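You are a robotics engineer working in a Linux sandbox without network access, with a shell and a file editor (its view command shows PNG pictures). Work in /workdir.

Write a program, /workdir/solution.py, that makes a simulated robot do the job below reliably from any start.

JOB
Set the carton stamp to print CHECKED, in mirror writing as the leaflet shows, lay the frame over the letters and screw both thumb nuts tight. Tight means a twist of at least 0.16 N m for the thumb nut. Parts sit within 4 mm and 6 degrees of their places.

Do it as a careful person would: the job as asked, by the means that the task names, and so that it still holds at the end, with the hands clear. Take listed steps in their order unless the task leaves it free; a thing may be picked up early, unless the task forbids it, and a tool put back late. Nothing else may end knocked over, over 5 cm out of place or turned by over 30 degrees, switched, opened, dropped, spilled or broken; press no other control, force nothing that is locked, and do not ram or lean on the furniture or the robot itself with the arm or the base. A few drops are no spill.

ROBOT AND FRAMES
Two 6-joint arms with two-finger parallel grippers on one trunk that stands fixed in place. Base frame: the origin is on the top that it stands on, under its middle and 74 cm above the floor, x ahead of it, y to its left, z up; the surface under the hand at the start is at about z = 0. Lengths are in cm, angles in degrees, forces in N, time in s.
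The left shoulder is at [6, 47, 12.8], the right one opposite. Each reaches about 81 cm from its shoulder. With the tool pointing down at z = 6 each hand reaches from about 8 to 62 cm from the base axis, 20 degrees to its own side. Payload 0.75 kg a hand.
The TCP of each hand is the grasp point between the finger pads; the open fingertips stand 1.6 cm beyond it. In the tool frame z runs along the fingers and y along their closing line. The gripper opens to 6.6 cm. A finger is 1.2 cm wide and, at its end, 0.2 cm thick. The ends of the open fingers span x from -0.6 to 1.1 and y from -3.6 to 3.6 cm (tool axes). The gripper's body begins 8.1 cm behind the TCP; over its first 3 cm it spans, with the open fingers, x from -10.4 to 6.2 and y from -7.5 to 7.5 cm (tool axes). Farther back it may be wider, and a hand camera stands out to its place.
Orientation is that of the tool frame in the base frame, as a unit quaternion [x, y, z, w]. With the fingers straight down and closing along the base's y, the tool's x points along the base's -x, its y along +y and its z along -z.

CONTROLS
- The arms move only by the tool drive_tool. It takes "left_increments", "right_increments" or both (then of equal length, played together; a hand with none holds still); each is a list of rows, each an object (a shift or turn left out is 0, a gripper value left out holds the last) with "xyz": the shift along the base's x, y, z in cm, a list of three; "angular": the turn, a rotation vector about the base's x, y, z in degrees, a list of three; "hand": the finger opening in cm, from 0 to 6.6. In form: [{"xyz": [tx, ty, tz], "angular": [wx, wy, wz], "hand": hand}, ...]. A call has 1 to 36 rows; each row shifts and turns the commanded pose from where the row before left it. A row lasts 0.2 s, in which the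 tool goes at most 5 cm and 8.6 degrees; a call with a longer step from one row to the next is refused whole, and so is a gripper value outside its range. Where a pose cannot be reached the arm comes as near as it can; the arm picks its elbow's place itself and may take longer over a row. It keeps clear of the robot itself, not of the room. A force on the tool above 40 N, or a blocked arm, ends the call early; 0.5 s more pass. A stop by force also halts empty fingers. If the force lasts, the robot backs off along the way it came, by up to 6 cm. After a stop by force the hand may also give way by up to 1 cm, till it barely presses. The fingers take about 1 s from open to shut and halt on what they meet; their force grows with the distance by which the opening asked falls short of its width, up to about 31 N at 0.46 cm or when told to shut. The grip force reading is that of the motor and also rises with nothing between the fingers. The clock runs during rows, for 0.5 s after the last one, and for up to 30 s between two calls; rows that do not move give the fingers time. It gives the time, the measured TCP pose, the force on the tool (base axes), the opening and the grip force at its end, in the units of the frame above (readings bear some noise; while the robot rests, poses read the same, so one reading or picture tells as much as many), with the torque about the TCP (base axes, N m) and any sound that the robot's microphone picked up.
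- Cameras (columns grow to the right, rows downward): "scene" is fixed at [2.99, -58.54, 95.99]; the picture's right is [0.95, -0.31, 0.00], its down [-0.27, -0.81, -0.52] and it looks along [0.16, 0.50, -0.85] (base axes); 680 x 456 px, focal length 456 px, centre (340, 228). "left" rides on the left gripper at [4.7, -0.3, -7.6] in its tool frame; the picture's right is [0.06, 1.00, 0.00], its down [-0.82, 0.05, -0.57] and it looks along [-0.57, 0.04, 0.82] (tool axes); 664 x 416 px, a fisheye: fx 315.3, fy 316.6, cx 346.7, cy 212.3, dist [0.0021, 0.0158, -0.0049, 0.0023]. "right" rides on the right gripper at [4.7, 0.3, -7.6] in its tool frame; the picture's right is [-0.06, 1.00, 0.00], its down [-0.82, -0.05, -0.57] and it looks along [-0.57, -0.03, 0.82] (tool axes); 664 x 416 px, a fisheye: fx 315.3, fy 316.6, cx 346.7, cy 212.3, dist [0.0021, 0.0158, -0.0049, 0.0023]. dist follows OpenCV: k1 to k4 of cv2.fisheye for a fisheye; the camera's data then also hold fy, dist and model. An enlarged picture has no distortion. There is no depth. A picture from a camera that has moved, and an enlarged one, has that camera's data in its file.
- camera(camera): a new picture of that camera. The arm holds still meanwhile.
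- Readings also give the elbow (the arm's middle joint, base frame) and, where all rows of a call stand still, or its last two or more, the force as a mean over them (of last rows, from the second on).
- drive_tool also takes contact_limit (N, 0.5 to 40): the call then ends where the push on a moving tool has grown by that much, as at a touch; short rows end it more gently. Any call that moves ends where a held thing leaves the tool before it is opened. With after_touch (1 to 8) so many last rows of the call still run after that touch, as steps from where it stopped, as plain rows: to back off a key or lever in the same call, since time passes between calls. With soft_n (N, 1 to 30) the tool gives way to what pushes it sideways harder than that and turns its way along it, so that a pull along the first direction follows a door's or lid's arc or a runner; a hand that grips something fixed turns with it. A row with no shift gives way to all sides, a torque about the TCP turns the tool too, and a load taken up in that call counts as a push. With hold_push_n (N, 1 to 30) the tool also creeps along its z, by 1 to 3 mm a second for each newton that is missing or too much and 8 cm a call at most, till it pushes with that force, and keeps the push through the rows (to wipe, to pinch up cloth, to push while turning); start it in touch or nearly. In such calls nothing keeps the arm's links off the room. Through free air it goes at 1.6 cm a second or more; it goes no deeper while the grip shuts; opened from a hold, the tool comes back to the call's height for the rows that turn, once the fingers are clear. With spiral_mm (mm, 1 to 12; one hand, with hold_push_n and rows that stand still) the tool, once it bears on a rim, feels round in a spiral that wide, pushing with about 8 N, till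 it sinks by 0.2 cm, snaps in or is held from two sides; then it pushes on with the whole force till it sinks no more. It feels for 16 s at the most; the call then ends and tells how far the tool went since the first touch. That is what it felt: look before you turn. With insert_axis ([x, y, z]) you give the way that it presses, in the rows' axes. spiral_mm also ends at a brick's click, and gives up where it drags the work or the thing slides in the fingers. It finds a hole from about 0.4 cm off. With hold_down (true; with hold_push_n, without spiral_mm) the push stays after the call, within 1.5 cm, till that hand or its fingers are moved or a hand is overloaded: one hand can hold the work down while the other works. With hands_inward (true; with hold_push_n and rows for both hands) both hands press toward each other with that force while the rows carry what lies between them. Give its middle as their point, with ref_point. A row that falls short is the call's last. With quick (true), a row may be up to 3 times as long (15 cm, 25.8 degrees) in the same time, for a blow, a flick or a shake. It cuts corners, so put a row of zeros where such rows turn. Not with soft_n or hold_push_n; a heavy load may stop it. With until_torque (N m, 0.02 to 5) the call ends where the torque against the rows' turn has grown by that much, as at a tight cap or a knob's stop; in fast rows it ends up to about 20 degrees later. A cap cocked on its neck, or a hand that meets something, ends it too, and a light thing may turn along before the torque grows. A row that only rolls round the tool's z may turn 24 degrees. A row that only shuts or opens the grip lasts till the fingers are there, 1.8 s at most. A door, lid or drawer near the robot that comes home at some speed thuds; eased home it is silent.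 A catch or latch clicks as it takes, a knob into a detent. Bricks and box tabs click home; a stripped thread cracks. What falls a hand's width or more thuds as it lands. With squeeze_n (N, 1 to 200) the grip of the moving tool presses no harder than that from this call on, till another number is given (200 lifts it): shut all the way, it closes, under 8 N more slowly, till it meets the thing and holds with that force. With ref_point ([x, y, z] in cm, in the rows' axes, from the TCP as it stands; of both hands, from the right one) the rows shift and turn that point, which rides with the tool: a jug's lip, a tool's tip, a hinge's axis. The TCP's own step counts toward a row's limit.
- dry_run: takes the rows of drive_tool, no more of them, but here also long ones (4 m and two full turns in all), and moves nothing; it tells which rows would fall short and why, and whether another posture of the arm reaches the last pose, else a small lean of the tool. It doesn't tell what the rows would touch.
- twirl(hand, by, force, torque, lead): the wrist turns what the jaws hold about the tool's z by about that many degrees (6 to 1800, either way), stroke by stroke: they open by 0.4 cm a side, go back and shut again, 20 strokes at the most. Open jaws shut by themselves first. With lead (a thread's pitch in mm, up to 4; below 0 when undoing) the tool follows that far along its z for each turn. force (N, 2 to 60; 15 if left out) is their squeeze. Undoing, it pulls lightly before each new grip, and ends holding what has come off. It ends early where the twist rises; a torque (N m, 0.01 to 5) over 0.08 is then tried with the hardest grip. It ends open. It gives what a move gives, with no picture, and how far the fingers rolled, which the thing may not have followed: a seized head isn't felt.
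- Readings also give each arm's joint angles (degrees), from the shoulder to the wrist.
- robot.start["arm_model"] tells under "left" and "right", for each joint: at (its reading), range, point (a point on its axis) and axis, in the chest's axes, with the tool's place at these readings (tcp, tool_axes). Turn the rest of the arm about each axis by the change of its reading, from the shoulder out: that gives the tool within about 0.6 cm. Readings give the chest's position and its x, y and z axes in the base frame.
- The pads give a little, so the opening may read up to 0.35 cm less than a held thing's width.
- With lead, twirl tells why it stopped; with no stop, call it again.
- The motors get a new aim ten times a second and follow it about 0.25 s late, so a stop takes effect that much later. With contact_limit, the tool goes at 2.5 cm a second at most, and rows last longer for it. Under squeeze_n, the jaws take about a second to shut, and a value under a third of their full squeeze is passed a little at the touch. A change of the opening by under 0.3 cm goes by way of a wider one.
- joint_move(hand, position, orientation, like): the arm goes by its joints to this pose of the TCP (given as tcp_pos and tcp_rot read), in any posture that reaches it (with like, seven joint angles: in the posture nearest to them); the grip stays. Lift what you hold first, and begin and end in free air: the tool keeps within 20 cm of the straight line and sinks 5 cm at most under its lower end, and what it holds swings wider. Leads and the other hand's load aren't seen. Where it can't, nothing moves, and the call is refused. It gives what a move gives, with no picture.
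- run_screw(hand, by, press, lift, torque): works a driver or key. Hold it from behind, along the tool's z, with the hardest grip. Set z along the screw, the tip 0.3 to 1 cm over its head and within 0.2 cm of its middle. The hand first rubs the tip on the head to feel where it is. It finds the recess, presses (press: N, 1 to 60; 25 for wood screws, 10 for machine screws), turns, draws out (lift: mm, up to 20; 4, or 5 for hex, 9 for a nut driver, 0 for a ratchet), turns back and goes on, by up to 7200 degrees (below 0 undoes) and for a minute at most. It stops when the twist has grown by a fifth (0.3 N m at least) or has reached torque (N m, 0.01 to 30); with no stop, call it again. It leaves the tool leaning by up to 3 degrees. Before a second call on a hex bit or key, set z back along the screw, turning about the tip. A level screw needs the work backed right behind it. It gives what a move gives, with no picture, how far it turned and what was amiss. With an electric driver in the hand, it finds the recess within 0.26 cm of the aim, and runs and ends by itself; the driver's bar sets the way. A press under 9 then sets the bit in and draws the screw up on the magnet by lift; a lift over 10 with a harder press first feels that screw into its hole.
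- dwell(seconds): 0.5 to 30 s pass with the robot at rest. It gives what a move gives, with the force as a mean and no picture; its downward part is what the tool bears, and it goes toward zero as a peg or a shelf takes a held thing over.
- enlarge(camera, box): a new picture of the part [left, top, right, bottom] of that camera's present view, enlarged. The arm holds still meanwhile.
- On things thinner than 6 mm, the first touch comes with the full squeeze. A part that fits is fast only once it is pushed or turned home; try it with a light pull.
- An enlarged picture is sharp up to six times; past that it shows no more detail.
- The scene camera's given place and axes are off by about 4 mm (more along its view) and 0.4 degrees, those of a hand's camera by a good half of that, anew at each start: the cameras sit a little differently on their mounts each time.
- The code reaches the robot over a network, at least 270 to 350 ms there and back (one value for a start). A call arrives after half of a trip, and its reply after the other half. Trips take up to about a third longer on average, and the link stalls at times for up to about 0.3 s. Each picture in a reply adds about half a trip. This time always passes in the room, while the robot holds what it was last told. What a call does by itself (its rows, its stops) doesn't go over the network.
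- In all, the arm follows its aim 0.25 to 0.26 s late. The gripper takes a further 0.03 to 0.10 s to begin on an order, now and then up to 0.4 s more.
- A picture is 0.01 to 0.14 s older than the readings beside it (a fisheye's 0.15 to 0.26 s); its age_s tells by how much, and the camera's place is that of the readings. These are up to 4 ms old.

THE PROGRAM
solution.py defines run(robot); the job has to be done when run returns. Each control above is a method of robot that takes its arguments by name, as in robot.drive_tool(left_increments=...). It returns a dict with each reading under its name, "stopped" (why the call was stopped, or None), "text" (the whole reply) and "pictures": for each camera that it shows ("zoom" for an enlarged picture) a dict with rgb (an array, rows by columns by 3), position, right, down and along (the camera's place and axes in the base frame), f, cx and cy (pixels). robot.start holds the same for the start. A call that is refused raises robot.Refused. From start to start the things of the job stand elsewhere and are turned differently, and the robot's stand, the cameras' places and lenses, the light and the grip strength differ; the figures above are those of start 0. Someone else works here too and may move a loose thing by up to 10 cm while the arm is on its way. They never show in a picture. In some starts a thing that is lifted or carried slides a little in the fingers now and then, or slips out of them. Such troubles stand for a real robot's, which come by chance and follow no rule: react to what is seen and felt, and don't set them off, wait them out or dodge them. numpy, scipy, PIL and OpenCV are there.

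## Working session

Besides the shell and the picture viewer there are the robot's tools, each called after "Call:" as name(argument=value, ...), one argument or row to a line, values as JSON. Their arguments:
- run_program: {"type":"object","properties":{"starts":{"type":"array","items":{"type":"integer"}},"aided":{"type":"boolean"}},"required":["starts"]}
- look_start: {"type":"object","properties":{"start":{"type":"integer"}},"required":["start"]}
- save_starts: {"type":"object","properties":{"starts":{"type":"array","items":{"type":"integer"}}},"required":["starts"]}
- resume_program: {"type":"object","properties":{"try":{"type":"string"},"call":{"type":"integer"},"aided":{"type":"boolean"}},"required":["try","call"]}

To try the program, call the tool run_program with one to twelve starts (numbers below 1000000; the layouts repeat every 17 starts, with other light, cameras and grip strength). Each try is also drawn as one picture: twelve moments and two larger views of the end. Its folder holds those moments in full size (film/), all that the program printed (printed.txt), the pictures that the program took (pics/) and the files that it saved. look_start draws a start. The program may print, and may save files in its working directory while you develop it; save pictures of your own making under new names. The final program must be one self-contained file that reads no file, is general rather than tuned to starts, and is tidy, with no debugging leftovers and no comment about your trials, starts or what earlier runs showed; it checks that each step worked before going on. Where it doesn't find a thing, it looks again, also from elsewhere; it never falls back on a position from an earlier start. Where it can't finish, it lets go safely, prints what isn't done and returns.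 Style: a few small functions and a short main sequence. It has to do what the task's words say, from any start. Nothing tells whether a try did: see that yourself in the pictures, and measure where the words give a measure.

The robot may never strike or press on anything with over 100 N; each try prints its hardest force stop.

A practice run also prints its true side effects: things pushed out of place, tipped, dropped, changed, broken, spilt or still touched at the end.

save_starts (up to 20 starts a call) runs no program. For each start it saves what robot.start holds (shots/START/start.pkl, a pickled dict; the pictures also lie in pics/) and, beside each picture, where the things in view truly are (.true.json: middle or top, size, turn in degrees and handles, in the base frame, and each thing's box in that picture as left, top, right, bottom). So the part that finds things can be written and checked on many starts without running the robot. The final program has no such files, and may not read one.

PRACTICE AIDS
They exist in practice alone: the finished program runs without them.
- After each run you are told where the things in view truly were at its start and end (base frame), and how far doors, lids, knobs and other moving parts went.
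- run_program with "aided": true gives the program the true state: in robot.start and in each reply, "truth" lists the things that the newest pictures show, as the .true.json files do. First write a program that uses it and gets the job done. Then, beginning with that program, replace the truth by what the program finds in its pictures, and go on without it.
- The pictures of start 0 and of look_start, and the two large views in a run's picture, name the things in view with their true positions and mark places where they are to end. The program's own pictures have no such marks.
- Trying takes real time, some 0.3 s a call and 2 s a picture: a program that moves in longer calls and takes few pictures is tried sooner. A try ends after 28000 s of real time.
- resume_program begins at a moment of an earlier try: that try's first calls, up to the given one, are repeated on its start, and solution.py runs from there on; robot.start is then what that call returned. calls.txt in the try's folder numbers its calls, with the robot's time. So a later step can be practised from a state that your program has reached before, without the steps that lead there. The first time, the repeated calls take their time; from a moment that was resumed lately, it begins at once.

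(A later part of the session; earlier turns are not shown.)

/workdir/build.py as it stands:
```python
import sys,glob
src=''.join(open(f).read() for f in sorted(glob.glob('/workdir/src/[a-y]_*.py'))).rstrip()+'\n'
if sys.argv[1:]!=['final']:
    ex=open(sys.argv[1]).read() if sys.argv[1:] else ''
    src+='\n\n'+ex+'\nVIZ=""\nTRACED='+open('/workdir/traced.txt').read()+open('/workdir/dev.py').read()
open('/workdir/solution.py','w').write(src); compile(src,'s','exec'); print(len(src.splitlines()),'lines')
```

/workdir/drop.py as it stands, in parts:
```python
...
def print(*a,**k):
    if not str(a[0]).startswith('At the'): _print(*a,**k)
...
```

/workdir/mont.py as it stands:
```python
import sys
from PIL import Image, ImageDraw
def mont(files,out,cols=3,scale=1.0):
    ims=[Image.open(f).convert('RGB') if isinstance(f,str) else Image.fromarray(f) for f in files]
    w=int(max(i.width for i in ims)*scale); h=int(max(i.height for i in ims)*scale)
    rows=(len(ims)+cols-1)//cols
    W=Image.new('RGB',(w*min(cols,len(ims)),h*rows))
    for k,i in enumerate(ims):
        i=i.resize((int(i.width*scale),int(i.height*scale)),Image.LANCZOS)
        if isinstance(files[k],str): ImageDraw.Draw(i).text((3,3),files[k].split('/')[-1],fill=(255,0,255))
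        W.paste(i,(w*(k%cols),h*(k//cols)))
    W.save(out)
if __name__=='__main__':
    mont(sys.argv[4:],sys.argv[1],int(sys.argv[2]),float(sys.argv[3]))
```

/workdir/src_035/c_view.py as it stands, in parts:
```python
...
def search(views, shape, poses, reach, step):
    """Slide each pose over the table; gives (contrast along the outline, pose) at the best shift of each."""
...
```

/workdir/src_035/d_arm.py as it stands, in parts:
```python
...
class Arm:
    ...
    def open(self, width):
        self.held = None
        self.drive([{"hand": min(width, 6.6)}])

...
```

Call:
run_program(
  starts=[93,94,95,96,97,98,99,100,101,102,105],
)

```text
start 93: the program ran to its end; ended at 1503 s after 917 calls; force stops 0; side effects: none; picture: runs/035_start93/film.png
truly, at the start (base frame, cm): letter d block middle [40.1, 6.8, 1.3], turned -37.0 degrees; letter e block middle [15.0, 33.9, 1.3], turned 166.0 degrees; letter k block middle [8.6, 11.8, 1.3], turned 100.0 degrees; letter c block middle [45.8, 26.6, 1.3], turned -123.0 degrees; letter e block middle [18.3, -3.7, 0.8], turned 16.0 degrees; letter h block middle [38.0, -1.2, 1.3], turned -111.0 degrees; letter c block middle [8.4, 26.2, 1.3], turned 53.0 degrees; type frame middle [26.8, -37.6, 1.6], turned -55.0 degrees; thumb nut middle [16.3, -11.8, 0.6], turned -173.0 degrees; thumb nut middle [32.8, -10.2, 0.6], turned -14.0 degrees; carton stamp middle [25.0, -10.0, 5.8], turned -90.0 degrees; type tray middle [28.0, 19.5, 0.5], turned -90.0 degrees; letter a block middle [31.3, 11.7, 1.7], turned -92.0 degrees; stamp leaflet middle [57.9, -11.0, 13.3], turned -100.0 degrees; frame rest middle [26.8, -37.6, 0.7], turned -55.0 degrees
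truly, at the end (base frame, cm): letter d block middle [25.0, -4.5, 9.8], turned -90.0 degrees; letter e block middle [25.0, -6.3, 9.8], turned -90.0 degrees; letter k block middle [25.0, -8.1, 9.8], turned -90.0 degrees; letter c block middle [25.0, -9.9, 9.8], turned -90.0 degrees; letter e block middle [25.0, -11.6, 9.8], turned -90.0 degrees; letter h block middle [25.0, -13.5, 9.8], turned -90.0 degrees; letter c block middle [25.0, -15.5, 9.8], turned -90.0 degrees; type frame middle [25.0, -10.0, 9.3], turned -90.0 degrees; thumb nut middle [25.0, -20.0, 10.1], turned -4.0 degrees; thumb nut middle [25.0, -0.1, 10.1], turned -180.0 degrees; frame rest middle [26.8, -37.6, 0.7], turned -55.0 degrees; type tray middle [28.0, 19.5, 0.5], turned -90.0 degrees; carton stamp middle [25.0, -10.0, 5.8], turned -90.0 degrees; letter a block middle [31.3, 11.7, 1.7], turned -92.0 degrees
At the E: the E has slipped out of the fingers.
At the C: the C has slipped out of the fingers.
Done.

start 94: the program ran to its end; ended at 1552 s after 963 calls; force stops 0; side effects: none; picture: runs/035_start94/film.png
truly, at the start (base frame, cm): letter d block middle [47.5, 14.4, 1.3], turned -114.0 degrees; letter e block middle [17.3, -16.4, 1.3], turned -91.0 degrees; letter k block middle [31.7, 15.4, 1.7], turned 84.0 degrees; letter c block middle [44.5, -2.1, 1.3], turned 162.0 degrees; letter e block middle [20.0, 6.2, 1.3], turned 17.0 degrees; letter h block middle [32.9, 35.4, 1.3], turned -149.0 degrees; letter c block middle [9.9, 30.6, 1.3], turned -148.0 degrees; type frame middle [42.2, -31.4, 1.6], turned -103.0 degrees; thumb nut middle [22.8, -37.8, 0.6], turned 6.0 degrees; thumb nut middle [21.4, -27.9, 0.6], turned -44.0 degrees;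 carton stamp middle [30.0, -10.0, 5.8], turned -90.0 degrees; letter a block middle [36.0, 10.9, 1.7], turned -92.0 degrees; type tray middle [32.6, 18.7, 0.5], turned -90.0 degrees; frame rest middle [42.2, -31.4, 0.7], turned -103.0 degrees; stamp leaflet middle [62.4, -16.5, 13.3], turned -83.0 degrees
truly, at the end (base frame, cm): letter d block middle [30.0, -4.5, 9.8], turned -90.0 degrees; letter e block middle [30.0, -6.3, 9.8], turned -90.0 degrees; letter k block middle [30.0, -8.1, 9.8], turned -90.0 degrees; letter c block middle [30.0, -9.9, 9.8], turned -90.0 degrees; letter e block middle [30.0, -11.6, 9.8], turned -90.0 degrees; letter h block middle [30.0, -13.5, 9.8], turned -90.0 degrees; letter c block middle [30.0, -15.4, 9.8], turned -90.0 degrees; type frame middle [30.0, -10.1, 9.3], turned 90.0 degrees; thumb nut middle [30.0, -20.0, 10.1], turned -102.0 degrees; thumb nut middle [30.0, -0.1, 10.1], turned -48.0 degrees; frame rest middle [42.0, -32.0, 0.7], turned -103.0 degrees; type tray middle [32.6, 18.7, 0.5], turned -90.0 degrees; carton stamp middle [30.0, -10.1, 5.8], turned -90.0 degrees; letter a block middle [36.0, 10.9, 1.7], turned -92.0 degrees
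At the H: the H has slipped out of the fingers.
At the C: the C has slipped out of the fingers.
At the frame: the frame has slipped out of the fingers.
At the frame: the frame has slipped out of the fingers.
Done.

start 95: the program ran to its end; ended at 1442 s after 905 calls; force stops 0; side effects: none; picture: runs/035_start95/film.png
truly, at the start (base frame, cm): letter d block middle [15.1, 21.1, 1.3], turned 79.0 degrees; letter e block middle [38.5, -10.6, 1.3], turned -116.0 degrees; letter k block middle [30.9, 36.6, 1.3], turned 144.0 degrees; letter c block middle [47.4, 21.3, 1.3], turned 5.0 degrees; letter e block middle [20.8, 16.5, 1.3], turned -19.0 degrees; letter h block middle [40.0, 3.5, 1.3], turned 29.0 degrees; letter c block middle [17.9, -5.3, 1.3], turned 48.0 degrees; type frame middle [26.6, -39.8, 1.6], turned -94.0 degrees; thumb nut middle [15.0, -11.7, 0.6], turned 25.0 degrees; thumb nut middle [22.2, -20.6, 0.6], turned 88.0 degrees; type tray middle [33.0, 19.5, 0.5], turned -90.0 degrees; frame rest middle [26.6, -39.8, 0.7], turned -94.0 degrees; letter a block middle [36.3, 11.7, 1.7], turned -92.0 degrees; carton stamp middle [30.0, -10.0, 5.8], turned -90.0 degrees
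truly, at the end (base frame, cm): letter d block middle [30.0, -4.5, 9.8], turned -90.0 degrees; letter e block middle [30.0, -6.3, 9.8], turned -90.0 degrees; letter k block middle [30.0, -8.0, 9.8], turned -90.0 degrees; letter c block middle [30.0, -15.5, 9.8], turned -90.0 degrees; letter e block middle [30.0, -11.6, 9.8], turned -90.0 degrees; letter h block middle [30.0, -13.4, 9.8], turned 90.0 degrees; letter c block middle [30.0, -9.8, 9.8], turned -90.0 degrees; type frame middle [30.0, -9.9, 9.3], turned 90.0 degrees; thumb nut middle [30.0, -19.9, 10.1], turned -139.0 degrees; thumb nut middle [30.0, 0.0, 10.1], turned 76.0 degrees; frame rest middle [26.6, -39.8, 0.7], turned -94.0 degrees; type tray middle [33.0, 19.5, 0.5], turned -90.0 degrees; carton stamp middle [30.0, -10.0, 5.8], turned -90.0 degrees; letter a block middle [36.3, 11.7, 1.7], turned -92.0 degrees
Done.

start 96: the program ran to its end; ended at 1412 s after 858 calls; force stops 0; side effects: none; picture: runs/035_start96/film.png
truly, at the start (base frame, cm): letter d block middle [45.4, 27.6, 1.3], turned -98.0 degrees; letter e block middle [37.6, 2.5, 1.3], turned -79.0 degrees; letter k block middle [41.8, 46.8, 1.3], turned 117.0 degrees; letter c block middle [45.1, 19.4, 1.3], turned -41.0 degrees; letter e block middle [31.8, 45.4, 1.3], turned 108.0 degrees; letter h block middle [41.6, 13.0, 1.3], turned 18.0 degrees; letter c block middle [14.9, 9.0, 1.3], turned 70.0 degrees; type frame middle [37.4, -31.8, 1.6], turned -60.0 degrees; thumb nut middle [17.4, -38.1, 0.6], turned 98.0 degrees; thumb nut middle [45.2, -16.2, 0.6], turned 176.0 degrees; type tray middle [33.0, 29.5, 0.5], turned -90.0 degrees; letter a block middle [36.3, 21.7, 1.7], turned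 -92.0 degrees; frame rest middle [37.4, -31.8, 0.7], turned -60.0 degrees; carton stamp middle [30.0, 0.0, 5.8], turned -90.0 degrees
truly, at the end (base frame, cm): letter d block middle [30.0, 5.5, 9.8], turned -90.0 degrees; letter e block middle [30.0, -1.6, 9.8], turned -90.0 degrees; letter k block middle [29.9, 1.9, 9.8], turned -90.0 degrees; letter c block middle [30.0, -5.5, 9.8], turned -91.0 degrees; letter e block middle [30.0, 3.7, 9.8], turned -90.0 degrees; letter h block middle [30.0, -3.5, 9.8], turned 90.0 degrees; letter c block middle [29.9, 0.1, 9.8], turned -90.0 degrees; type frame middle [30.0, 0.1, 9.3], turned -90.0 degrees; thumb nut middle [30.0, 10.0, 10.1], turned 123.0 degrees; thumb nut middle [30.0, -9.9, 10.1], turned 105.0 degrees; frame rest middle [37.4, -31.8, 0.7], turned -60.0 degrees; type tray middle [33.0, 29.5, 0.5], turned -90.0 degrees; letter a block middle [36.3, 21.7, 1.7], turned -92.0 degrees
At the D: the D is not where it was seen.
Done.

start 97: the program ran to its end; ended at 1629 s after 1066 calls; force stops 0; side effects: none; picture: runs/035_start97/film.png
truly, at the start (base frame, cm): letter d block middle [44.4, -8.2, 1.3], turned -176.0 degrees; letter e block middle [21.0, 36.4, 1.3], turned 69.0 degrees; letter k block middle [53.1, 16.2, 1.3], turned -107.0 degrees; letter c block middle [49.6, 29.9, 1.3], turned -27.0 degrees; letter e block middle [13.7, 25.4, 1.3], turned -34.0 degrees; letter h block middle [9.0, 12.3, 1.3], turned -125.0 degrees; letter c block middle [48.9, -2.4, 1.3], turned 128.0 degrees; type frame middle [39.3, -35.3, 1.6], turned -96.0 degrees; thumb nut middle [30.8, -30.0, 0.6], turned 36.0 degrees; thumb nut middle [50.3, -38.2, 0.6], turned -5.0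 degrees; carton stamp middle [30.0, -10.0, 5.8], turned -90.0 degrees; letter a block middle [36.3, 11.7, 1.7], turned -92.0 degrees; type tray middle [33.0, 19.5, 0.5], turned -90.0 degrees; frame rest middle [39.3, -35.3, 0.7], turned -96.0 degrees; stamp leaflet middle [63.8, -8.7, 13.3], turned -93.0 degrees
truly, at the end (base frame, cm): letter d block middle [30.0, -4.8, 9.8], turned -90.0 degrees; letter e block middle [30.0, -6.6, 9.8], turned -90.0 degrees; letter k block middle [30.0, -8.3, 9.8], turned -90.0 degrees; letter c block middle [30.0, -15.6, 9.8], turned -90.0 degrees; letter e block middle [30.0, -11.9, 9.8], turned -90.0 degrees; letter h block middle [30.0, -13.7, 9.8], turned -90.0 degrees; letter c block middle [30.0, -10.2, 9.8], turned -90.0 degrees; type frame middle [30.0, -10.0, 9.3], turned -90.0 degrees; thumb nut middle [30.0, -0.1, 10.1], turned -84.0 degrees; thumb nut middle [30.0, -19.9, 10.1], turned -169.0 degrees; frame rest middle [39.3, -35.3, 0.7], turned -96.0 degrees; type tray middle [33.0, 19.5, 0.5], turned -90.0 degrees; carton stamp middle [30.0, -10.0, 5.8], turned -90.0 degrees; letter a block middle [36.3, 11.7, 1.7], turned -92.0 degrees
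At the K: the K has slipped out of the fingers.
At the K: the K has slipped out of the fingers.
At the E: the E has slipped out of the fingers.
Done.

start 98: the program ran to its end; ended at 1339 s after 847 calls; force stops 0; side effects: none; picture: runs/035_start98/film.png
truly, at the start (base frame, cm): letter d block middle [35.5, 18.2, 1.3], turned -54.0 degrees; letter e block middle [26.7, 35.4, 1.3], turned 68.0 degrees; letter k block middle [5.0, 20.1, 1.3], turned 131.0 degrees; letter c block middle [0.8, 28.5, 1.3], turned -48.0 degrees; letter e block middle [30.2, 3.0, 1.3], turned -13.0 degrees; letter h block middle [7.2, 5.9, 1.3], turned -69.0 degrees; letter c block middle [0.8, 13.1, 1.3], turned -106.0 degrees; type frame middle [30.8, -30.5, 1.6], turned -83.0 degrees; thumb nut middle [20.3, -37.9, 0.6], turned 49.0 degrees; thumb nut middle [28.9, -6.5, 0.6], turned -75.0 degrees; carton stamp middle [20.0, -10.0, 5.8], turned -90.0 degrees; letter a block middle [26.3, 11.7, 1.7], turned -92.0 degrees; type tray middle [23.0, 19.5, 0.5], turned -90.0 degrees; stamp leaflet middle [53.6, -8.1, 13.3], turned -82.0 degrees; frame rest middle [30.8, -30.5, 0.7], turned -83.0 degrees
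truly, at the end (base frame, cm): letter d block middle [20.0, -4.4, 9.8], turned -90.0 degrees; letter e block middle [20.0, -6.2, 9.8], turned -90.0 degrees; letter k block middle [20.0, -8.0, 9.8], turned -90.0 degrees; letter c block middle [20.0, -9.8, 9.8], turned -90.0 degrees; letter e block middle [20.0, -11.5, 9.8], turned -90.0 degrees; letter h block middle [20.0, -13.4, 9.8], turned 90.0 degrees; letter c block middle [20.0, -15.5, 9.8], turned -90.0 degrees; type frame middle [19.9, -10.0, 9.3], turned -90.0 degrees; thumb nut middle [20.0, -19.9, 10.1], turned -20.0 degrees; thumb nut middle [20.0, 0.0, 10.1], turned 84.0 degrees; frame rest middle [30.8, -30.5, 0.7], turned -83.0 degrees; type tray middle [23.0, 19.5, 0.5], turned -90.0 degrees; carton stamp middle [20.0, -10.0, 5.8], turned -90.0 degrees; letter a block middle [26.3, 11.7, 1.7], turned -92.0 degrees
At the C: the C is not where it was seen.
Done.

start 99: the program ran to its end; ended at 1781 s after 1120 calls; force stops 0; side effects: none; picture: runs/035_start99/film.png
truly, at the start (base frame, cm): letter d block middle [55.4, 23.0, 1.3], turned -150.0 degrees; letter e block middle [19.1, -0.4, 1.3], turned -82.0 degrees; letter k block middle [39.4, -7.0, 1.3], turned 33.0 degrees; letter c block middle [51.7, 10.2, 1.3], turned -49.0 degrees; letter e block middle [15.4, 35.1, 1.3], turned 147.0 degrees; letter h block middle [33.2, 24.4, 1.7], turned -79.0 degrees; letter c block middle [36.6, 6.8, 1.3], turned -118.0 degrees; type frame middle [35.2, -37.6, 1.6], turned -63.0 degrees; thumb nut middle [11.9, -19.2, 0.6], turned 113.0 degrees; thumb nut middle [19.6, -40.0, 0.6], turned -147.0 degrees; carton stamp middle [30.0, -10.0, 5.8], turned -90.0 degrees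; letter a block middle [35.6, 16.4, 1.7], turned -94.0 degrees; type tray middle [32.6, 24.3, 0.5], turned -92.0 degrees; stamp leaflet middle [58.0, -22.9, 13.3], turned -85.0 degrees; frame rest middle [35.2, -37.6, 0.7], turned -63.0 degrees
truly, at the end (base frame, cm): letter d block middle [29.9, -4.6, 9.8], turned -90.0 degrees; letter e block middle [30.0, -6.4, 9.8], turned -90.0 degrees; letter k block middle [30.0, -8.2, 9.8], turned -90.0 degrees; letter c block middle [30.0, -10.0, 9.8], turned -90.0 degrees; letter e block middle [30.0, -11.7, 9.8], turned -90.0 degrees; letter h block middle [30.0, -13.6, 9.8], turned 90.0 degrees; letter c block middle [30.0, -15.5, 9.8], turned -90.0 degrees; type frame middle [30.0, -10.0, 9.3], turned 90.0 degrees; thumb nut middle [30.0, -20.0, 10.1], turned 75.0 degrees; thumb nut middle [30.0, -0.1, 10.1], turned 118.0 degrees; frame rest middle [35.2, -37.6, 0.7], turned -63.0 degrees; type tray middle [32.5, 24.3, 0.5], turned -92.0 degrees; carton stamp middle [30.0, -10.0, 5.8], turned -90.0 degrees; letter a block middle [35.5, 16.4, 1.7], turned -94.0 degrees; stamp leaflet middle [58.0, -22.9, 13.3], turned -85.0 degrees
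At the K: the K has turned too far in the fingers.
At the K: the K has slipped out of the fingers.
At the H: the H has slipped out of the fingers.
At the nut: the nut has slipped out of the fingers.
Done.

start 100: the program ran to its end; ended at 1568 s after 945 calls; force stops 0; side effects: none; picture: runs/035_start100/film.png
truly, at the start (base frame, cm): letter d block middle [43.4, 17.0, 1.3], turned -136.0 degrees; letter e block middle [23.3, 20.4, 1.7], turned 4.0 degrees; letter k block middle [34.0, -0.6, 1.3], turned 7.0 degrees; letter c block middle [24.4, 13.2, 1.7], turned 53.0 degrees; letter e block middle [19.5, 33.3, 1.3], turned 85.0 degrees; letter h block middle [9.7, -12.9, 1.3], turned -117.0 degrees; letter c block middle [16.2, 4.5, 1.3], turned -42.0 degrees; type frame middle [31.7, -46.2, 1.6], turned -72.0 degrees; thumb nut middle [11.7, -21.0, 0.6], turned -39.0 degrees; thumb nut middle [35.8, -17.2, 0.6], turned -150.0 degrees; carton stamp middle [25.0, -15.0, 5.8], turned -90.0 degrees; letter a block middle [31.3, 6.7, 1.7], turned -92.0 degrees; type tray middle [28.0, 14.5, 0.5], turned -90.0 degrees; stamp leaflet middle [57.1, -11.2, 13.3], turned -83.0 degrees
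truly, at the end (base frame, cm): letter d block middle [25.0, -9.6, 9.8], turned -91.0 degrees; letter e block middle [24.9, -16.8, 9.8], turned -90.0 degrees; letter k block middle [24.9, -13.2, 9.8], turned -90.0 degrees; letter c block middle [24.9, -20.6, 9.8], turned -90.0 degrees; letter e block middle [25.0, -11.5, 9.8], turned -90.0 degrees; letter h block middle [24.9, -18.6, 9.8], turned 90.0 degrees; letter c block middle [24.9, -15.1, 9.8], turned -91.0 degrees; type frame middle [24.9, -15.1, 9.3], turned 90.0 degrees; thumb nut middle [25.0, -25.0, 10.1], turned 97.0 degrees; thumb nut middle [25.0, -5.1, 10.1], turned -152.0 degrees; frame rest middle [31.7, -46.2, 0.7], turned -72.0 degrees; carton stamp middle [25.0, -15.0, 5.8], turned -90.0 degrees; type tray middle [28.0, 14.5, 0.5], turned -90.0 degrees; letter a block middle [31.3, 6.7, 1.7], turned -92.0 degrees
Done.

start 101: the program ran to its end; ended at 1455 s after 920 calls; force stops 0; side effects: none; picture: runs/035_start101/film.png
truly, at the start (base frame, cm): letter d block middle [31.8, -3.5, 1.3], turned 91.0 degrees; letter e block middle [22.2, 23.5, 1.7], turned -24.0 degrees; letter k block middle [35.7, 27.6, 1.3], turned 70.0 degrees; letter c block middle [27.0, 29.2, 1.7], turned 0.0 degrees; letter e block middle [31.4, 1.5, 1.3], turned -59.0 degrees; letter h block middle [33.7, 7.7, 1.3], turned 158.0 degrees; letter c block middle [6.8, 14.2, 1.3], turned 139.0 degrees; type frame middle [25.7, -40.3, 1.6], turned -121.0 degrees; thumb nut middle [32.9, -23.8, 0.6], turned 64.0 degrees; thumb nut middle [14.0, -26.5, 0.6], turned 81.0 degrees; carton stamp middle [20.0, -10.0, 5.8], turned -90.0 degrees; stamp leaflet middle [51.6, -9.7, 13.3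], turned -76.0 degrees; letter a block middle [26.3, 11.7, 1.7], turned -92.0 degrees; type tray middle [23.0, 19.5, 0.5], turned -90.0 degrees; frame rest middle [25.7, -40.3, 0.7], turned -121.0 degrees
truly, at the end (base frame, cm): letter d block middle [20.0, -4.6, 9.8], turned -90.0 degrees; letter e block middle [20.0, -6.4, 9.8], turned -90.0 degrees; letter k block middle [20.0, -8.2, 9.8], turned -90.0 degrees; letter c block middle [20.0, -15.5, 9.8], turned -90.0 degrees; letter e block middle [20.0, -11.7, 9.8], turned -90.0 degrees; letter h block middle [20.0, -13.6, 9.8], turned 90.0 degrees; letter c block middle [20.0, -10.0, 9.8], turned -90.0 degrees; type frame middle [19.9, -10.1, 9.3], turned -90.0 degrees; thumb nut middle [20.0, -20.0, 10.1], turned 127.0 degrees; thumb nut middle [20.0, -0.1, 10.1], turned -42.0 degrees; frame rest middle [25.7, -40.3, 0.7], turned -122.0 degrees; type tray middle [23.0, 19.5, 0.5], turned -90.0 degrees; carton stamp middle [20.0, -10.0, 5.8], turned -90.0 degrees; letter a block middle [26.3, 11.7, 1.7], turned -92.0 degrees
At the H: the H has slipped out of the fingers.
At the frame: the frame does not lie in the fingers as it should.
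At the frame: the frame has slipped out of the fingers.
At the nut: the nut has slipped out of the fingers.
Done.

start 102: the program ran to its end; ended at 1578 s after 956 calls; force stops 0; side effects: none; picture: runs/035_start102/film.png
truly, at the start (base frame, cm): letter d block middle [9.0, -1.6, 1.3], turned 136.0 degrees; letter e block middle [32.2, 29.2, 1.7], turned 8.0 degrees; letter k block middle [17.6, 30.2, 1.3], turned 49.0 degrees; letter c block middle [20.9, 7.5, 1.3], turned -122.0 degrees; letter e block middle [55.9, 12.6, 1.3], turned -31.0 degrees; letter h block middle [40.9, 2.5, 1.3], turned 78.0 degrees; letter c block middle [31.7, 19.2, 1.7], turned 32.0 degrees; type frame middle [37.8, -36.4, 1.6], turned -108.0 degrees; thumb nut middle [41.3, -18.3, 0.6], turned 40.0 degrees; thumb nut middle [21.7, -45.3, 0.6], turned 53.0 degrees; carton stamp middle [30.0, -10.0, 5.8], turned -90.0 degrees; type tray middle [34.7, 20.8, 0.5], turned -89.0 degrees; letter a block middle [38.1, 13.0, 1.7], turned -91.0 degrees; stamp leaflet middle [58.4, -15.5, 13.3], turned -87.0 degrees; frame rest middle [37.8, -36.4, 0.7], turned -108.0 degrees
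truly, at the end (base frame, cm): letter d block middle [30.0, -4.5, 9.8], turned -90.0 degrees; letter e block middle [30.0, -11.4, 9.8], turned -90.0 degrees; letter k block middle [30.0, -7.9, 9.8], turned -90.0 degrees; letter c block middle [30.0, -9.7, 9.8], turned -90.0 degrees; letter h block middle [30.0, -13.3, 9.8], turned -90.0 degrees; letter c block middle [30.0, -15.5, 9.8], turned -90.0 degrees; type frame middle [30.0, -10.0, 9.3], turned -90.0 degrees; thumb nut middle [30.0, -0.1, 10.1], turned -153.0 degrees; thumb nut middle [30.0, -20.0, 10.1], turned 32.0 degrees; frame rest middle [37.8, -36.4, 0.7], turned -108.0 degrees; type tray middle [34.7, 20.8, 0.5], turned -89.0 degrees; carton stamp middle [30.0, -10.0, 5.8], turned -90.0 degrees; letter a block middle [38.1, 13.0, 1.7], turned -91.0 degrees
At the E: the E is not where it was seen.
Done.

start 105: the program ran to its end; ended at 1645 s after 1081 calls; force stops 0; side effects: none; picture: runs/035_start105/film.png
truly, at the start (base frame, cm): letter d block middle [26.3, 26.1, 1.7], turned -53.0 degrees; letter e block middle [29.2, -7.0, 1.3], turned -131.0 degrees; letter k block middle [8.4, -1.4, 1.3], turned 6.0 degrees; letter c block middle [4.1, 7.9, 1.3], turned -162.0 degrees; letter e block middle [32.8, 11.0, 1.3], turned 65.0 degrees; letter h block middle [32.3, 2.3, 1.3], turned -162.0 degrees; letter c block middle [18.1, 39.4, 1.3], turned 39.0 degrees; type frame middle [24.0, -42.9, 1.6], turned -126.0 degrees; thumb nut middle [9.1, -32.5, 0.6], turned -34.0 degrees; thumb nut middle [-1.3, -31.6, 0.6], turned 91.0 degrees; carton stamp middle [20.0, -10.0, 5.8], turned -90.0 degrees; stamp leaflet middle [50.0, -1.9, 13.3], turned -102.0 degrees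; type tray middle [23.0, 19.5, 0.5], turned -90.0 degrees; letter a block middle [26.3, 11.7, 1.7], turned -92.0 degrees
truly, at the end (base frame, cm): letter d block middle [20.0, -4.7, 9.8], turned -90.0 degrees; letter e block middle [19.9, -11.9, 9.8], turned -90.0 degrees; letter k block middle [19.9, -8.4, 9.8], turned -90.0 degrees; letter c block middle [19.9, -10.2, 9.8], turned -90.0 degrees; letter e block middle [19.9, -6.6, 9.8], turned -90.0 degrees; letter h block middle [19.9, -13.8, 9.8], turned -90.0 degrees; letter c block middle [19.9, -15.7, 9.8], turned -90.0 degrees; type frame middle [19.9, -10.1, 9.3], turned 90.0 degrees; thumb nut middle [20.0, -0.1, 10.1], turned 19.0 degrees; thumb nut middle [20.0, -20.0, 10.1], turned 22.0 degrees; frame rest middle [24.9, -43.3, 0.7], turned -121.0 degrees; type tray middle [23.4, 19.2, 0.5], turned -89.0 degrees; carton stamp middle [20.0, -10.0, 5.8], turned -90.0 degrees; letter a block middle [26.8, 11.4, 1.7], turned -91.0 degrees
At the K: the K is not where it was seen.
At the frame: the frame has slipped out of the fingers.
At the frame: the frame has slipped out of the fingers.
At the frame: the frame has slipped out of the fingers.
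At the nut: the nut has slipped out of the fingers.
Done.
```

View /workdir/runs/035_start102/film.png

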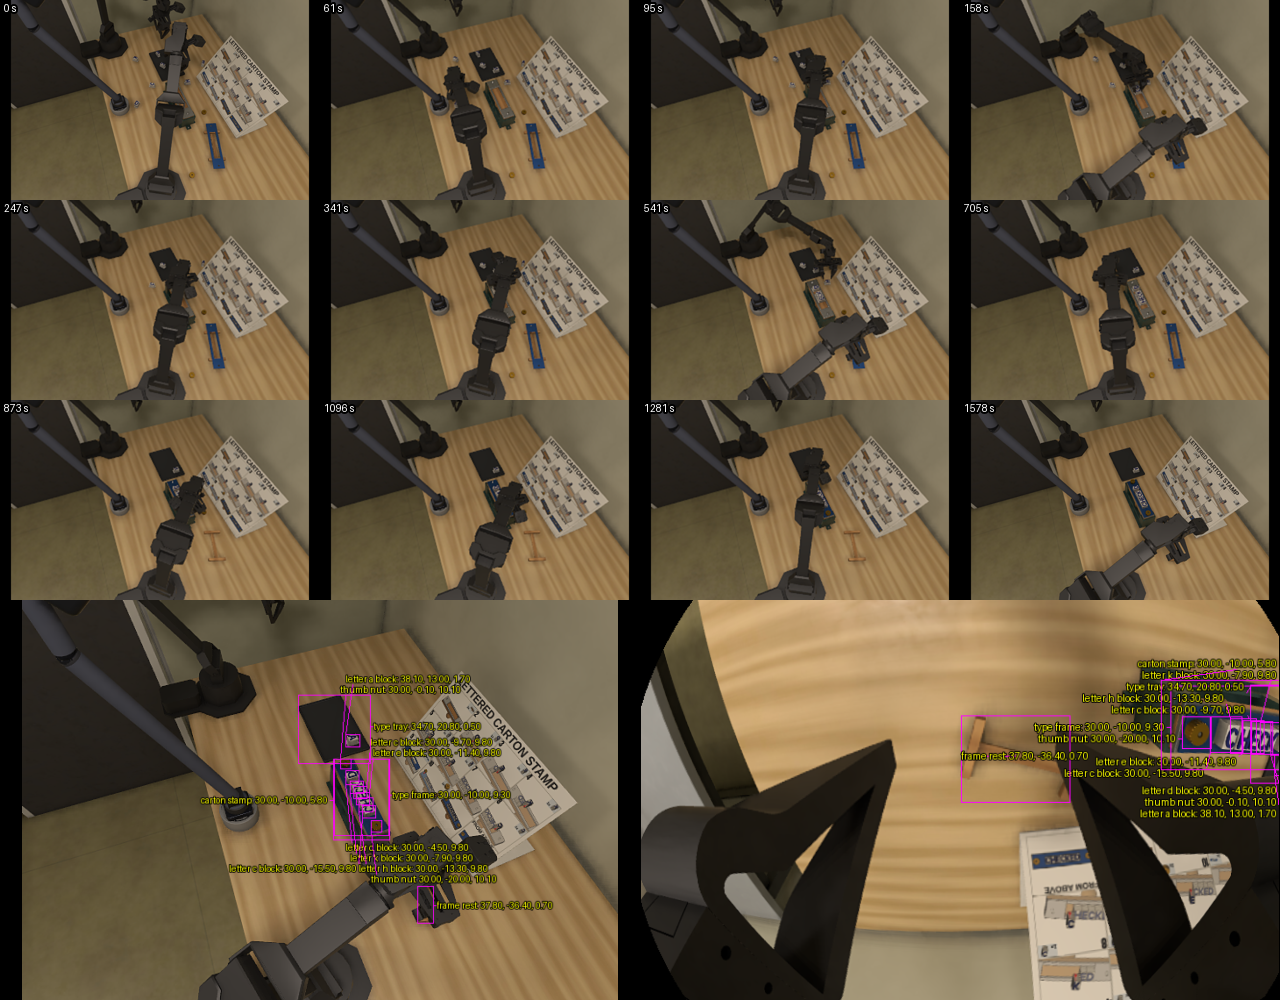

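```bash
cd /workdir; ls runs/035_start102 runs/035_start102/film; ls runs/035_start102/pics | wc -l; ls runs/035_start102/pics | tail -6; tail -22 runs/035_start102/calls.txt
```

```text
runs/035_start102:
calls.txt
film
film.png
pics
printed.txt
solution.py

runs/035_start102/film:
00_0s.png
01_61s.png
02_95s.png
03_158s.png
04_247s.png
05_341s.png
06_541s.png
07_705s.png
08_873s.png
09_1096s.png
10_1281s.png
11_1578s.png
298
956_zoom.json
956_zoom.png
969_zoom.json
969_zoom.png
987_zoom.json
987_zoom.png
935 1549.3 s drive_tool
936 1550.4 s drive_tool
937 1551.5 s drive_tool
938 1552.8 s drive_tool
939 1554.0 s drive_tool
940 1555.3 s drive_tool
941 1556.5 s drive_tool
942 1557.8 s drive_tool
943 1559.1 s drive_tool
944 1560.5 s drive_tool
945 1561.7 s drive_tool
946 1563.0 s drive_tool
947 1564.2 s drive_tool
948 1565.5 s drive_tool
949 1566.7 s drive_tool
950 1568.0 s drive_tool
951 1569.2 s drive_tool
952 1570.5 s drive_tool
953 1571.7 s drive_tool
954 1573.0 s drive_tool
955 1574.3 s drive_tool
956 1577.4 s drive_tool
```

```bash
cd /workdir; cat > t47.py <<'E'
import glob,sys,cv2,json,numpy as np,re
from mont import mont
ims=[]
for d in sorted(glob.glob('runs/%s_start*'%sys.argv[1]),key=lambda s:int(s.split('start')[1])):
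    fs=sorted(glob.glob(d+'/pics/*_zoom.png'),key=lambda s:int(re.search(r'pics/(\d+)',s)[1]))
    best=None
    for f in fs:
        im=cv2.imread(f).astype(float)+4
        blue=np.uint8((im[...,0]/im[...,2]>1.5)&(im.mean(-1)>25))
        j=json.load(open(f[:-3]+'json')); foc=j.get('f') or j.get('camera',{}).get('f')
        if blue.mean()>0.05 and foc<650: best=f
    im=cv2.resize(cv2.imread(best)[...,::-1],(330,330),interpolation=cv2.INTER_AREA); im=np.clip(im*1.3,0,255).astype(np.uint8)
    cv2.putText(im,best[9:].replace('/pics/',' '),(4,16),0,0.5,(255,255,0),1); ims.append(im)
mont(ims,'v/a.png',4)
E
cat runs/035_start102/pics/987_zoom.json | head -c 600; python3 t47.py 035
```

```text
{"position": [31.95, -4.02, 19.89], "right": [-0.8843, -0.4663, -0.023], "down": [-0.383, 0.6965, 0.6068], "along": [-0.2669, 0.5453, -0.7946], "f": 575.8, "cx": 285.6, "cy": 512.9, "age_s": 0.24}
```

View /workdir/v/a.png

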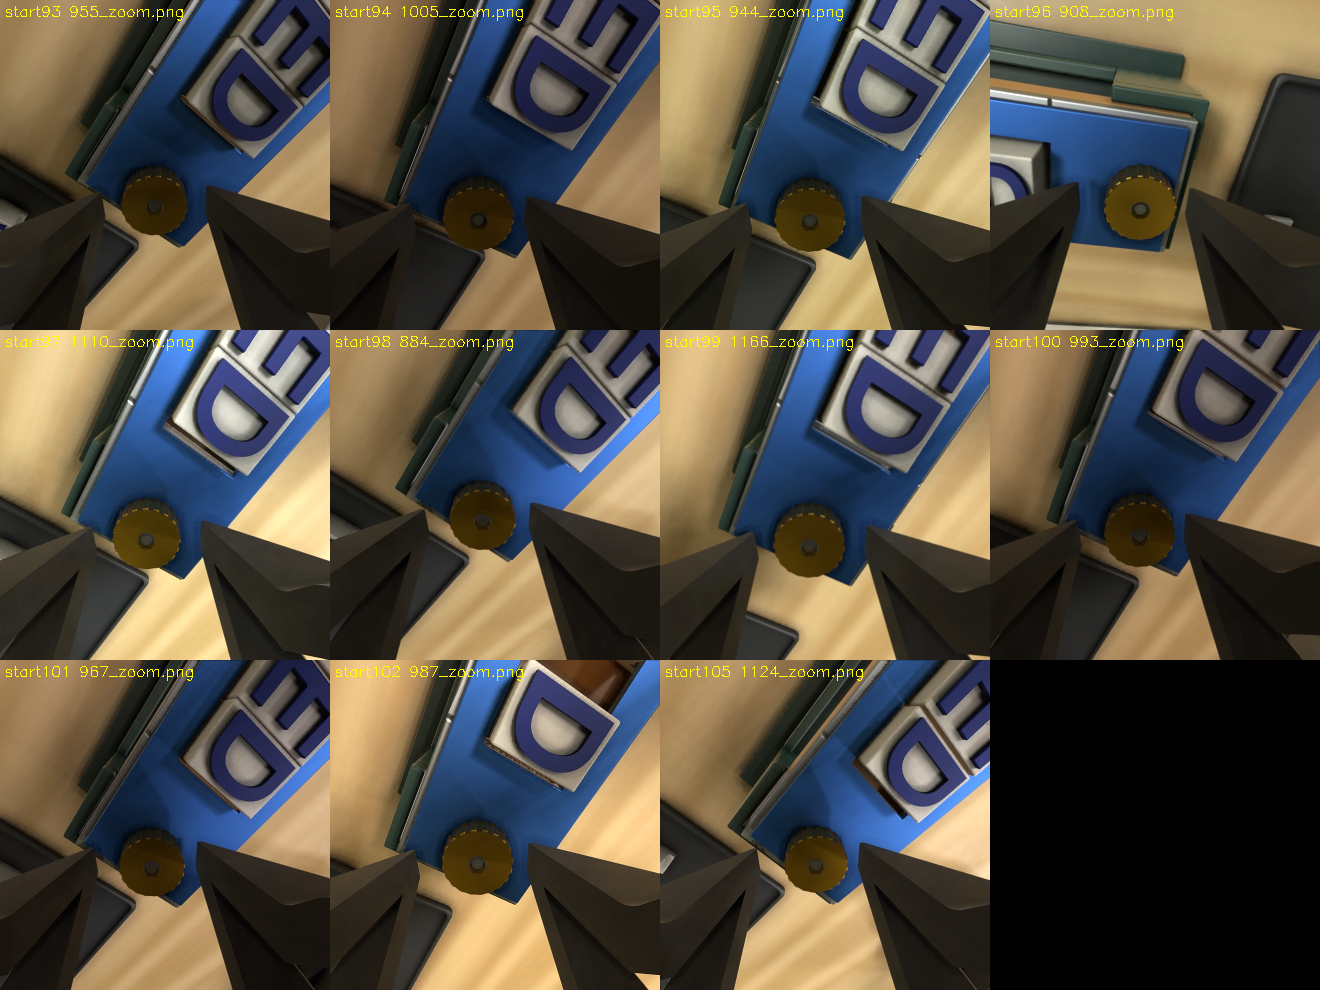

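```bash
cd /workdir; cat > t48.py <<'E'
import glob,sys,cv2,json,numpy as np,re
from mont import mont
d=sys.argv[1]; a,b=int(sys.argv[2]),int(sys.argv[3]); w=int(sys.argv[4]); cols=int(sys.argv[5])
fs=sorted(glob.glob(d+'/pics/*.png'),key=lambda s:int(re.search(r'pics/(\d+)',s)[1]))
ims=[]
for f in fs:
    n=int(re.search(r'pics/(\d+)',f)[1])
    if a<=n<=b:
        im=cv2.imread(f)[...,::-1]; s=w/max(im.shape[:2]); im=cv2.resize(im,None,fx=s,fy=s,interpolation=cv2.INTER_AREA); im=np.clip(im*1.3,0,255).astype(np.uint8)
        im=cv2.copyMakeBorder(im,0,w-im.shape[0],0,w-im.shape[1],0)
        cv2.putText(im,f.split('/')[-1][:-4],(4,16),0,0.5,(255,255,0),1); ims.append(im)
print(len(ims)); mont(ims,'v/a.png',cols)
E
ls runs/035_start102/pics/*.png | sed 's/.*\///; s/.png//' | sort -n | tr '\n' ' '; python3 t48.py runs/035_start102 60 420 165 9
```

```text
000_left 000_right 000_scene 004_right 007_right 009_right 012_right 014_right 016_right 022_left 024_left 026_left 029_left 031_left 034_left 042_zoom 045_zoom 050_zoom 057_zoom 066_zoom 071_zoom 082_zoom 084_zoom 088_zoom 097_zoom 101_zoom 106_zoom 111_zoom 115_zoom 118_zoom 137_zoom 139_zoom 143_zoom 149_zoom 153_zoom 157_zoom 162_left 176_zoom 182_zoom 188_zoom 192_zoom 197_zoom 204_zoom 215_zoom 217_zoom 221_zoom 227_zoom 233_zoom 239_zoom 244_zoom 249_zoom 256_zoom 260_zoom 270_zoom 272_zoom 275_zoom 284_zoom 285_left 292_left 294_left 299_right 301_right 303_right 305_right 307_right 310_right 314_left 316_left 318_left 320_left 323_left 325_left 331_zoom 336_zoom 340_zoom 345_zoom 349_zoom 357_zoom 361_zoom 370_zoom 372_zoom 375_zoom 382_zoom 389_zoom 398_zoom 403_left 417_zoom 420_zoom 427_zoom 431_zoom 438_zoom 443_zoom 453_zoom 455_zoom 457_zoom 460_zoom 467_zoom 471_zoom 480_zoom 484_left 497_zoom 500_zoom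 509_zoom 513_zoom 520_zoom 522_zoom 535_zoom 538_zoom 544_zoom 548_zoom 553_zoom 559_zoom 564_zoom 568_zoom 581_zoom 584_zoom 590_zoom 593_zoom 598_zoom 603_zoom 608_zoom 612_zoom 621_zoom 628_zoom 643_zoom 659_zoom 676_zoom 693_zoom 710_zoom 723_zoom 738_zoom 748_zoom 779_zoom 785_zoom 790_zoom 795_zoom 803_zoom 807_zoom 818_zoom 825_zoom 835_zoom 850_zoom 869_zoom 883_zoom 903_zoom 946_zoom 956_zoom 969_zoom 987_zoom 69
```

View /workdir/v/a.png

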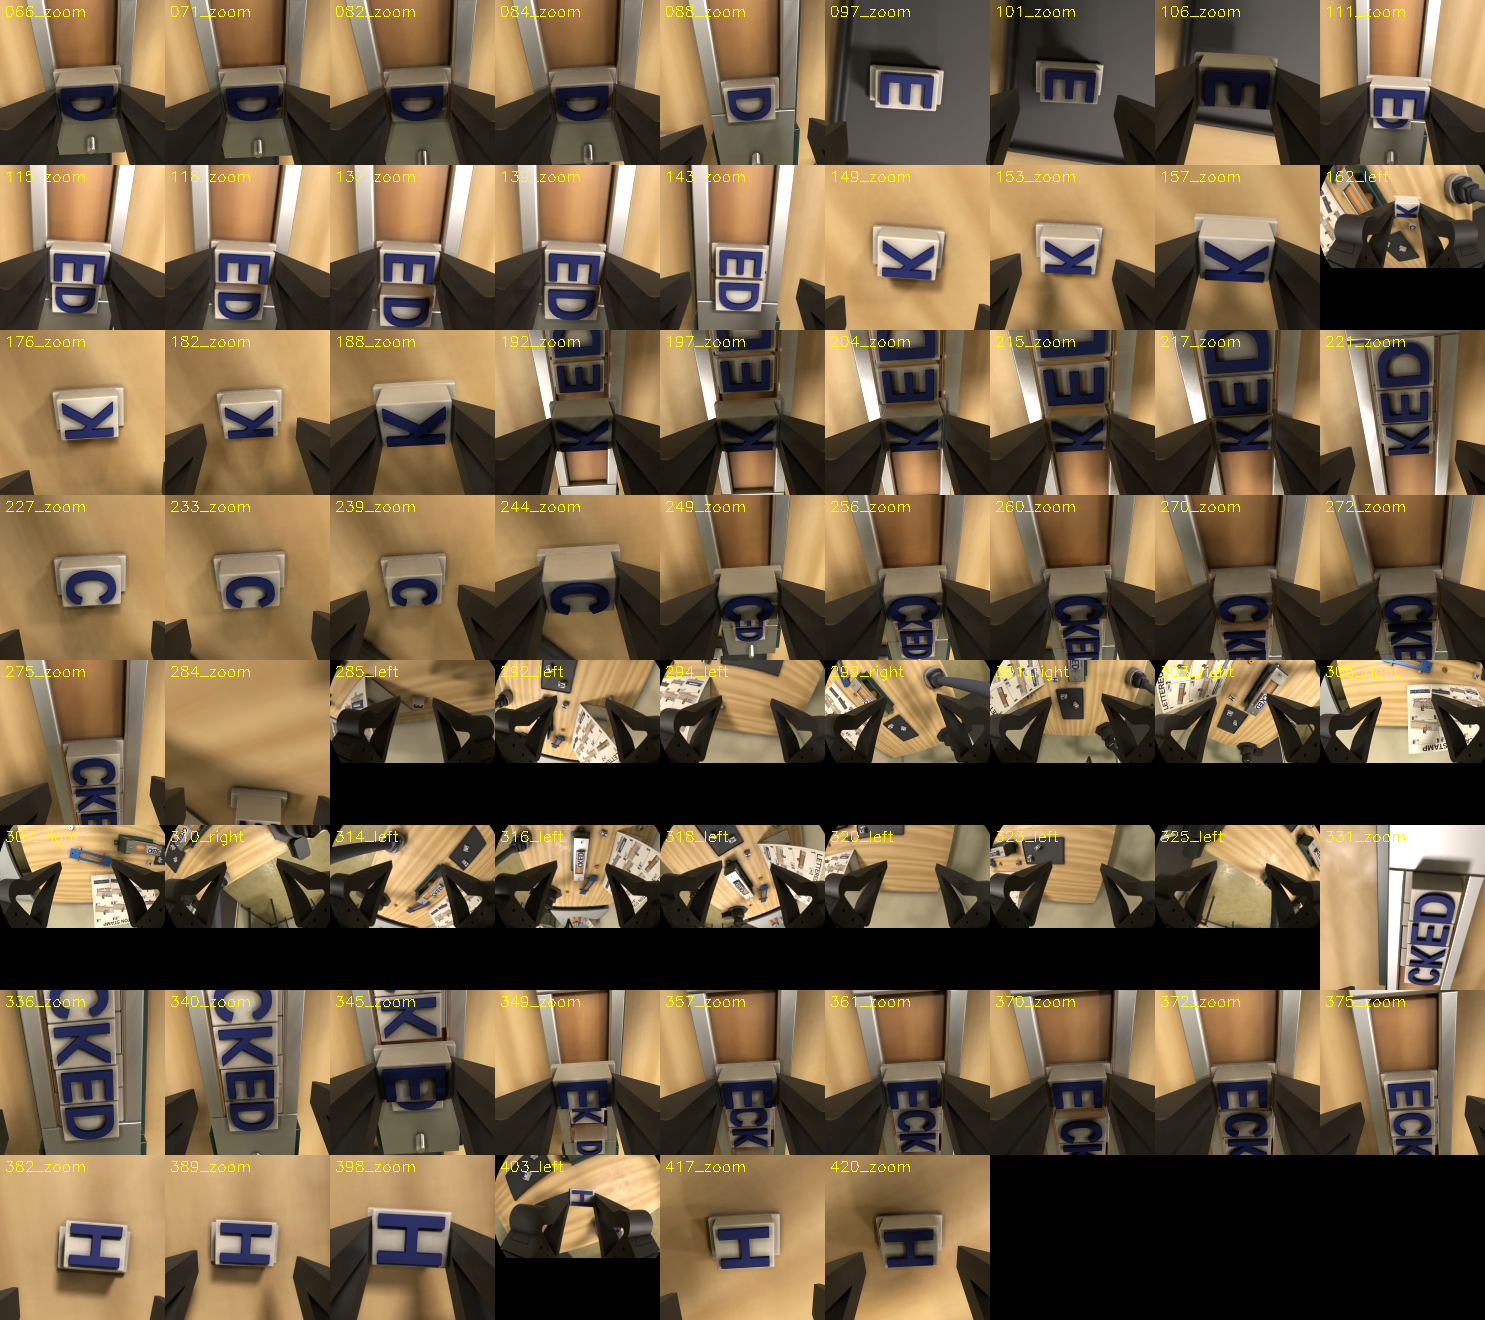

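```bash
cd /workdir; python3 - <<'E'
import cv2,numpy as np
from mont import mont
ims=[cv2.imread('runs/035_start102/pics/%s.png'%n)[...,::-1] for n in ('285_left','292_left','294_left','318_left')]
mont(ims,'v/a.png',2)
E
cat runs/035_start102/pics/{285,292,294}_left.json; python3 build.py
```

```text
{"position": [45.38, 18.36, 11.91], "right": [0.4402, 0.8973, -0.0327], "down": [0.377, -0.1517, 0.9137], "along": [0.815, -0.4146, -0.405], "f": 315.3, "cx": 346.7, "cy": 212.3, "fy": 316.6, "dist": [0.0021, 0.0158, -0.0049, 0.0023], "model": "fisheye", "age_s": 0.192}{"position": [44.55, 24.15, 33.89], "right": [0.9674, 0.2532, -0.0084], "down": [0.2085, -0.777, 0.5939], "along": [0.1438, -0.5763, -0.8045], "f": 315.3, "cx": 346.7, "cy": 212.3, "fy": 316.6, "dist": [0.0021, 0.0158, -0.0049, 0.0023], "model": "fisheye", "age_s": 0.194}{"position": [41.29, 18.15, 32.08], "right": [-0.2398, 0.9703, 0.0324], "down": [0.791, 0.1759, 0.586], "along": [0.5628, 0.1662, -0.8097], "f": 315.3, "cx": 346.7, "cy": 212.3, "fy": 316.6, "dist": [0.0021, 0.0158, -0.0049, 0.0023], "model": "fisheye", "age_s": 0.205}1553 lines
```

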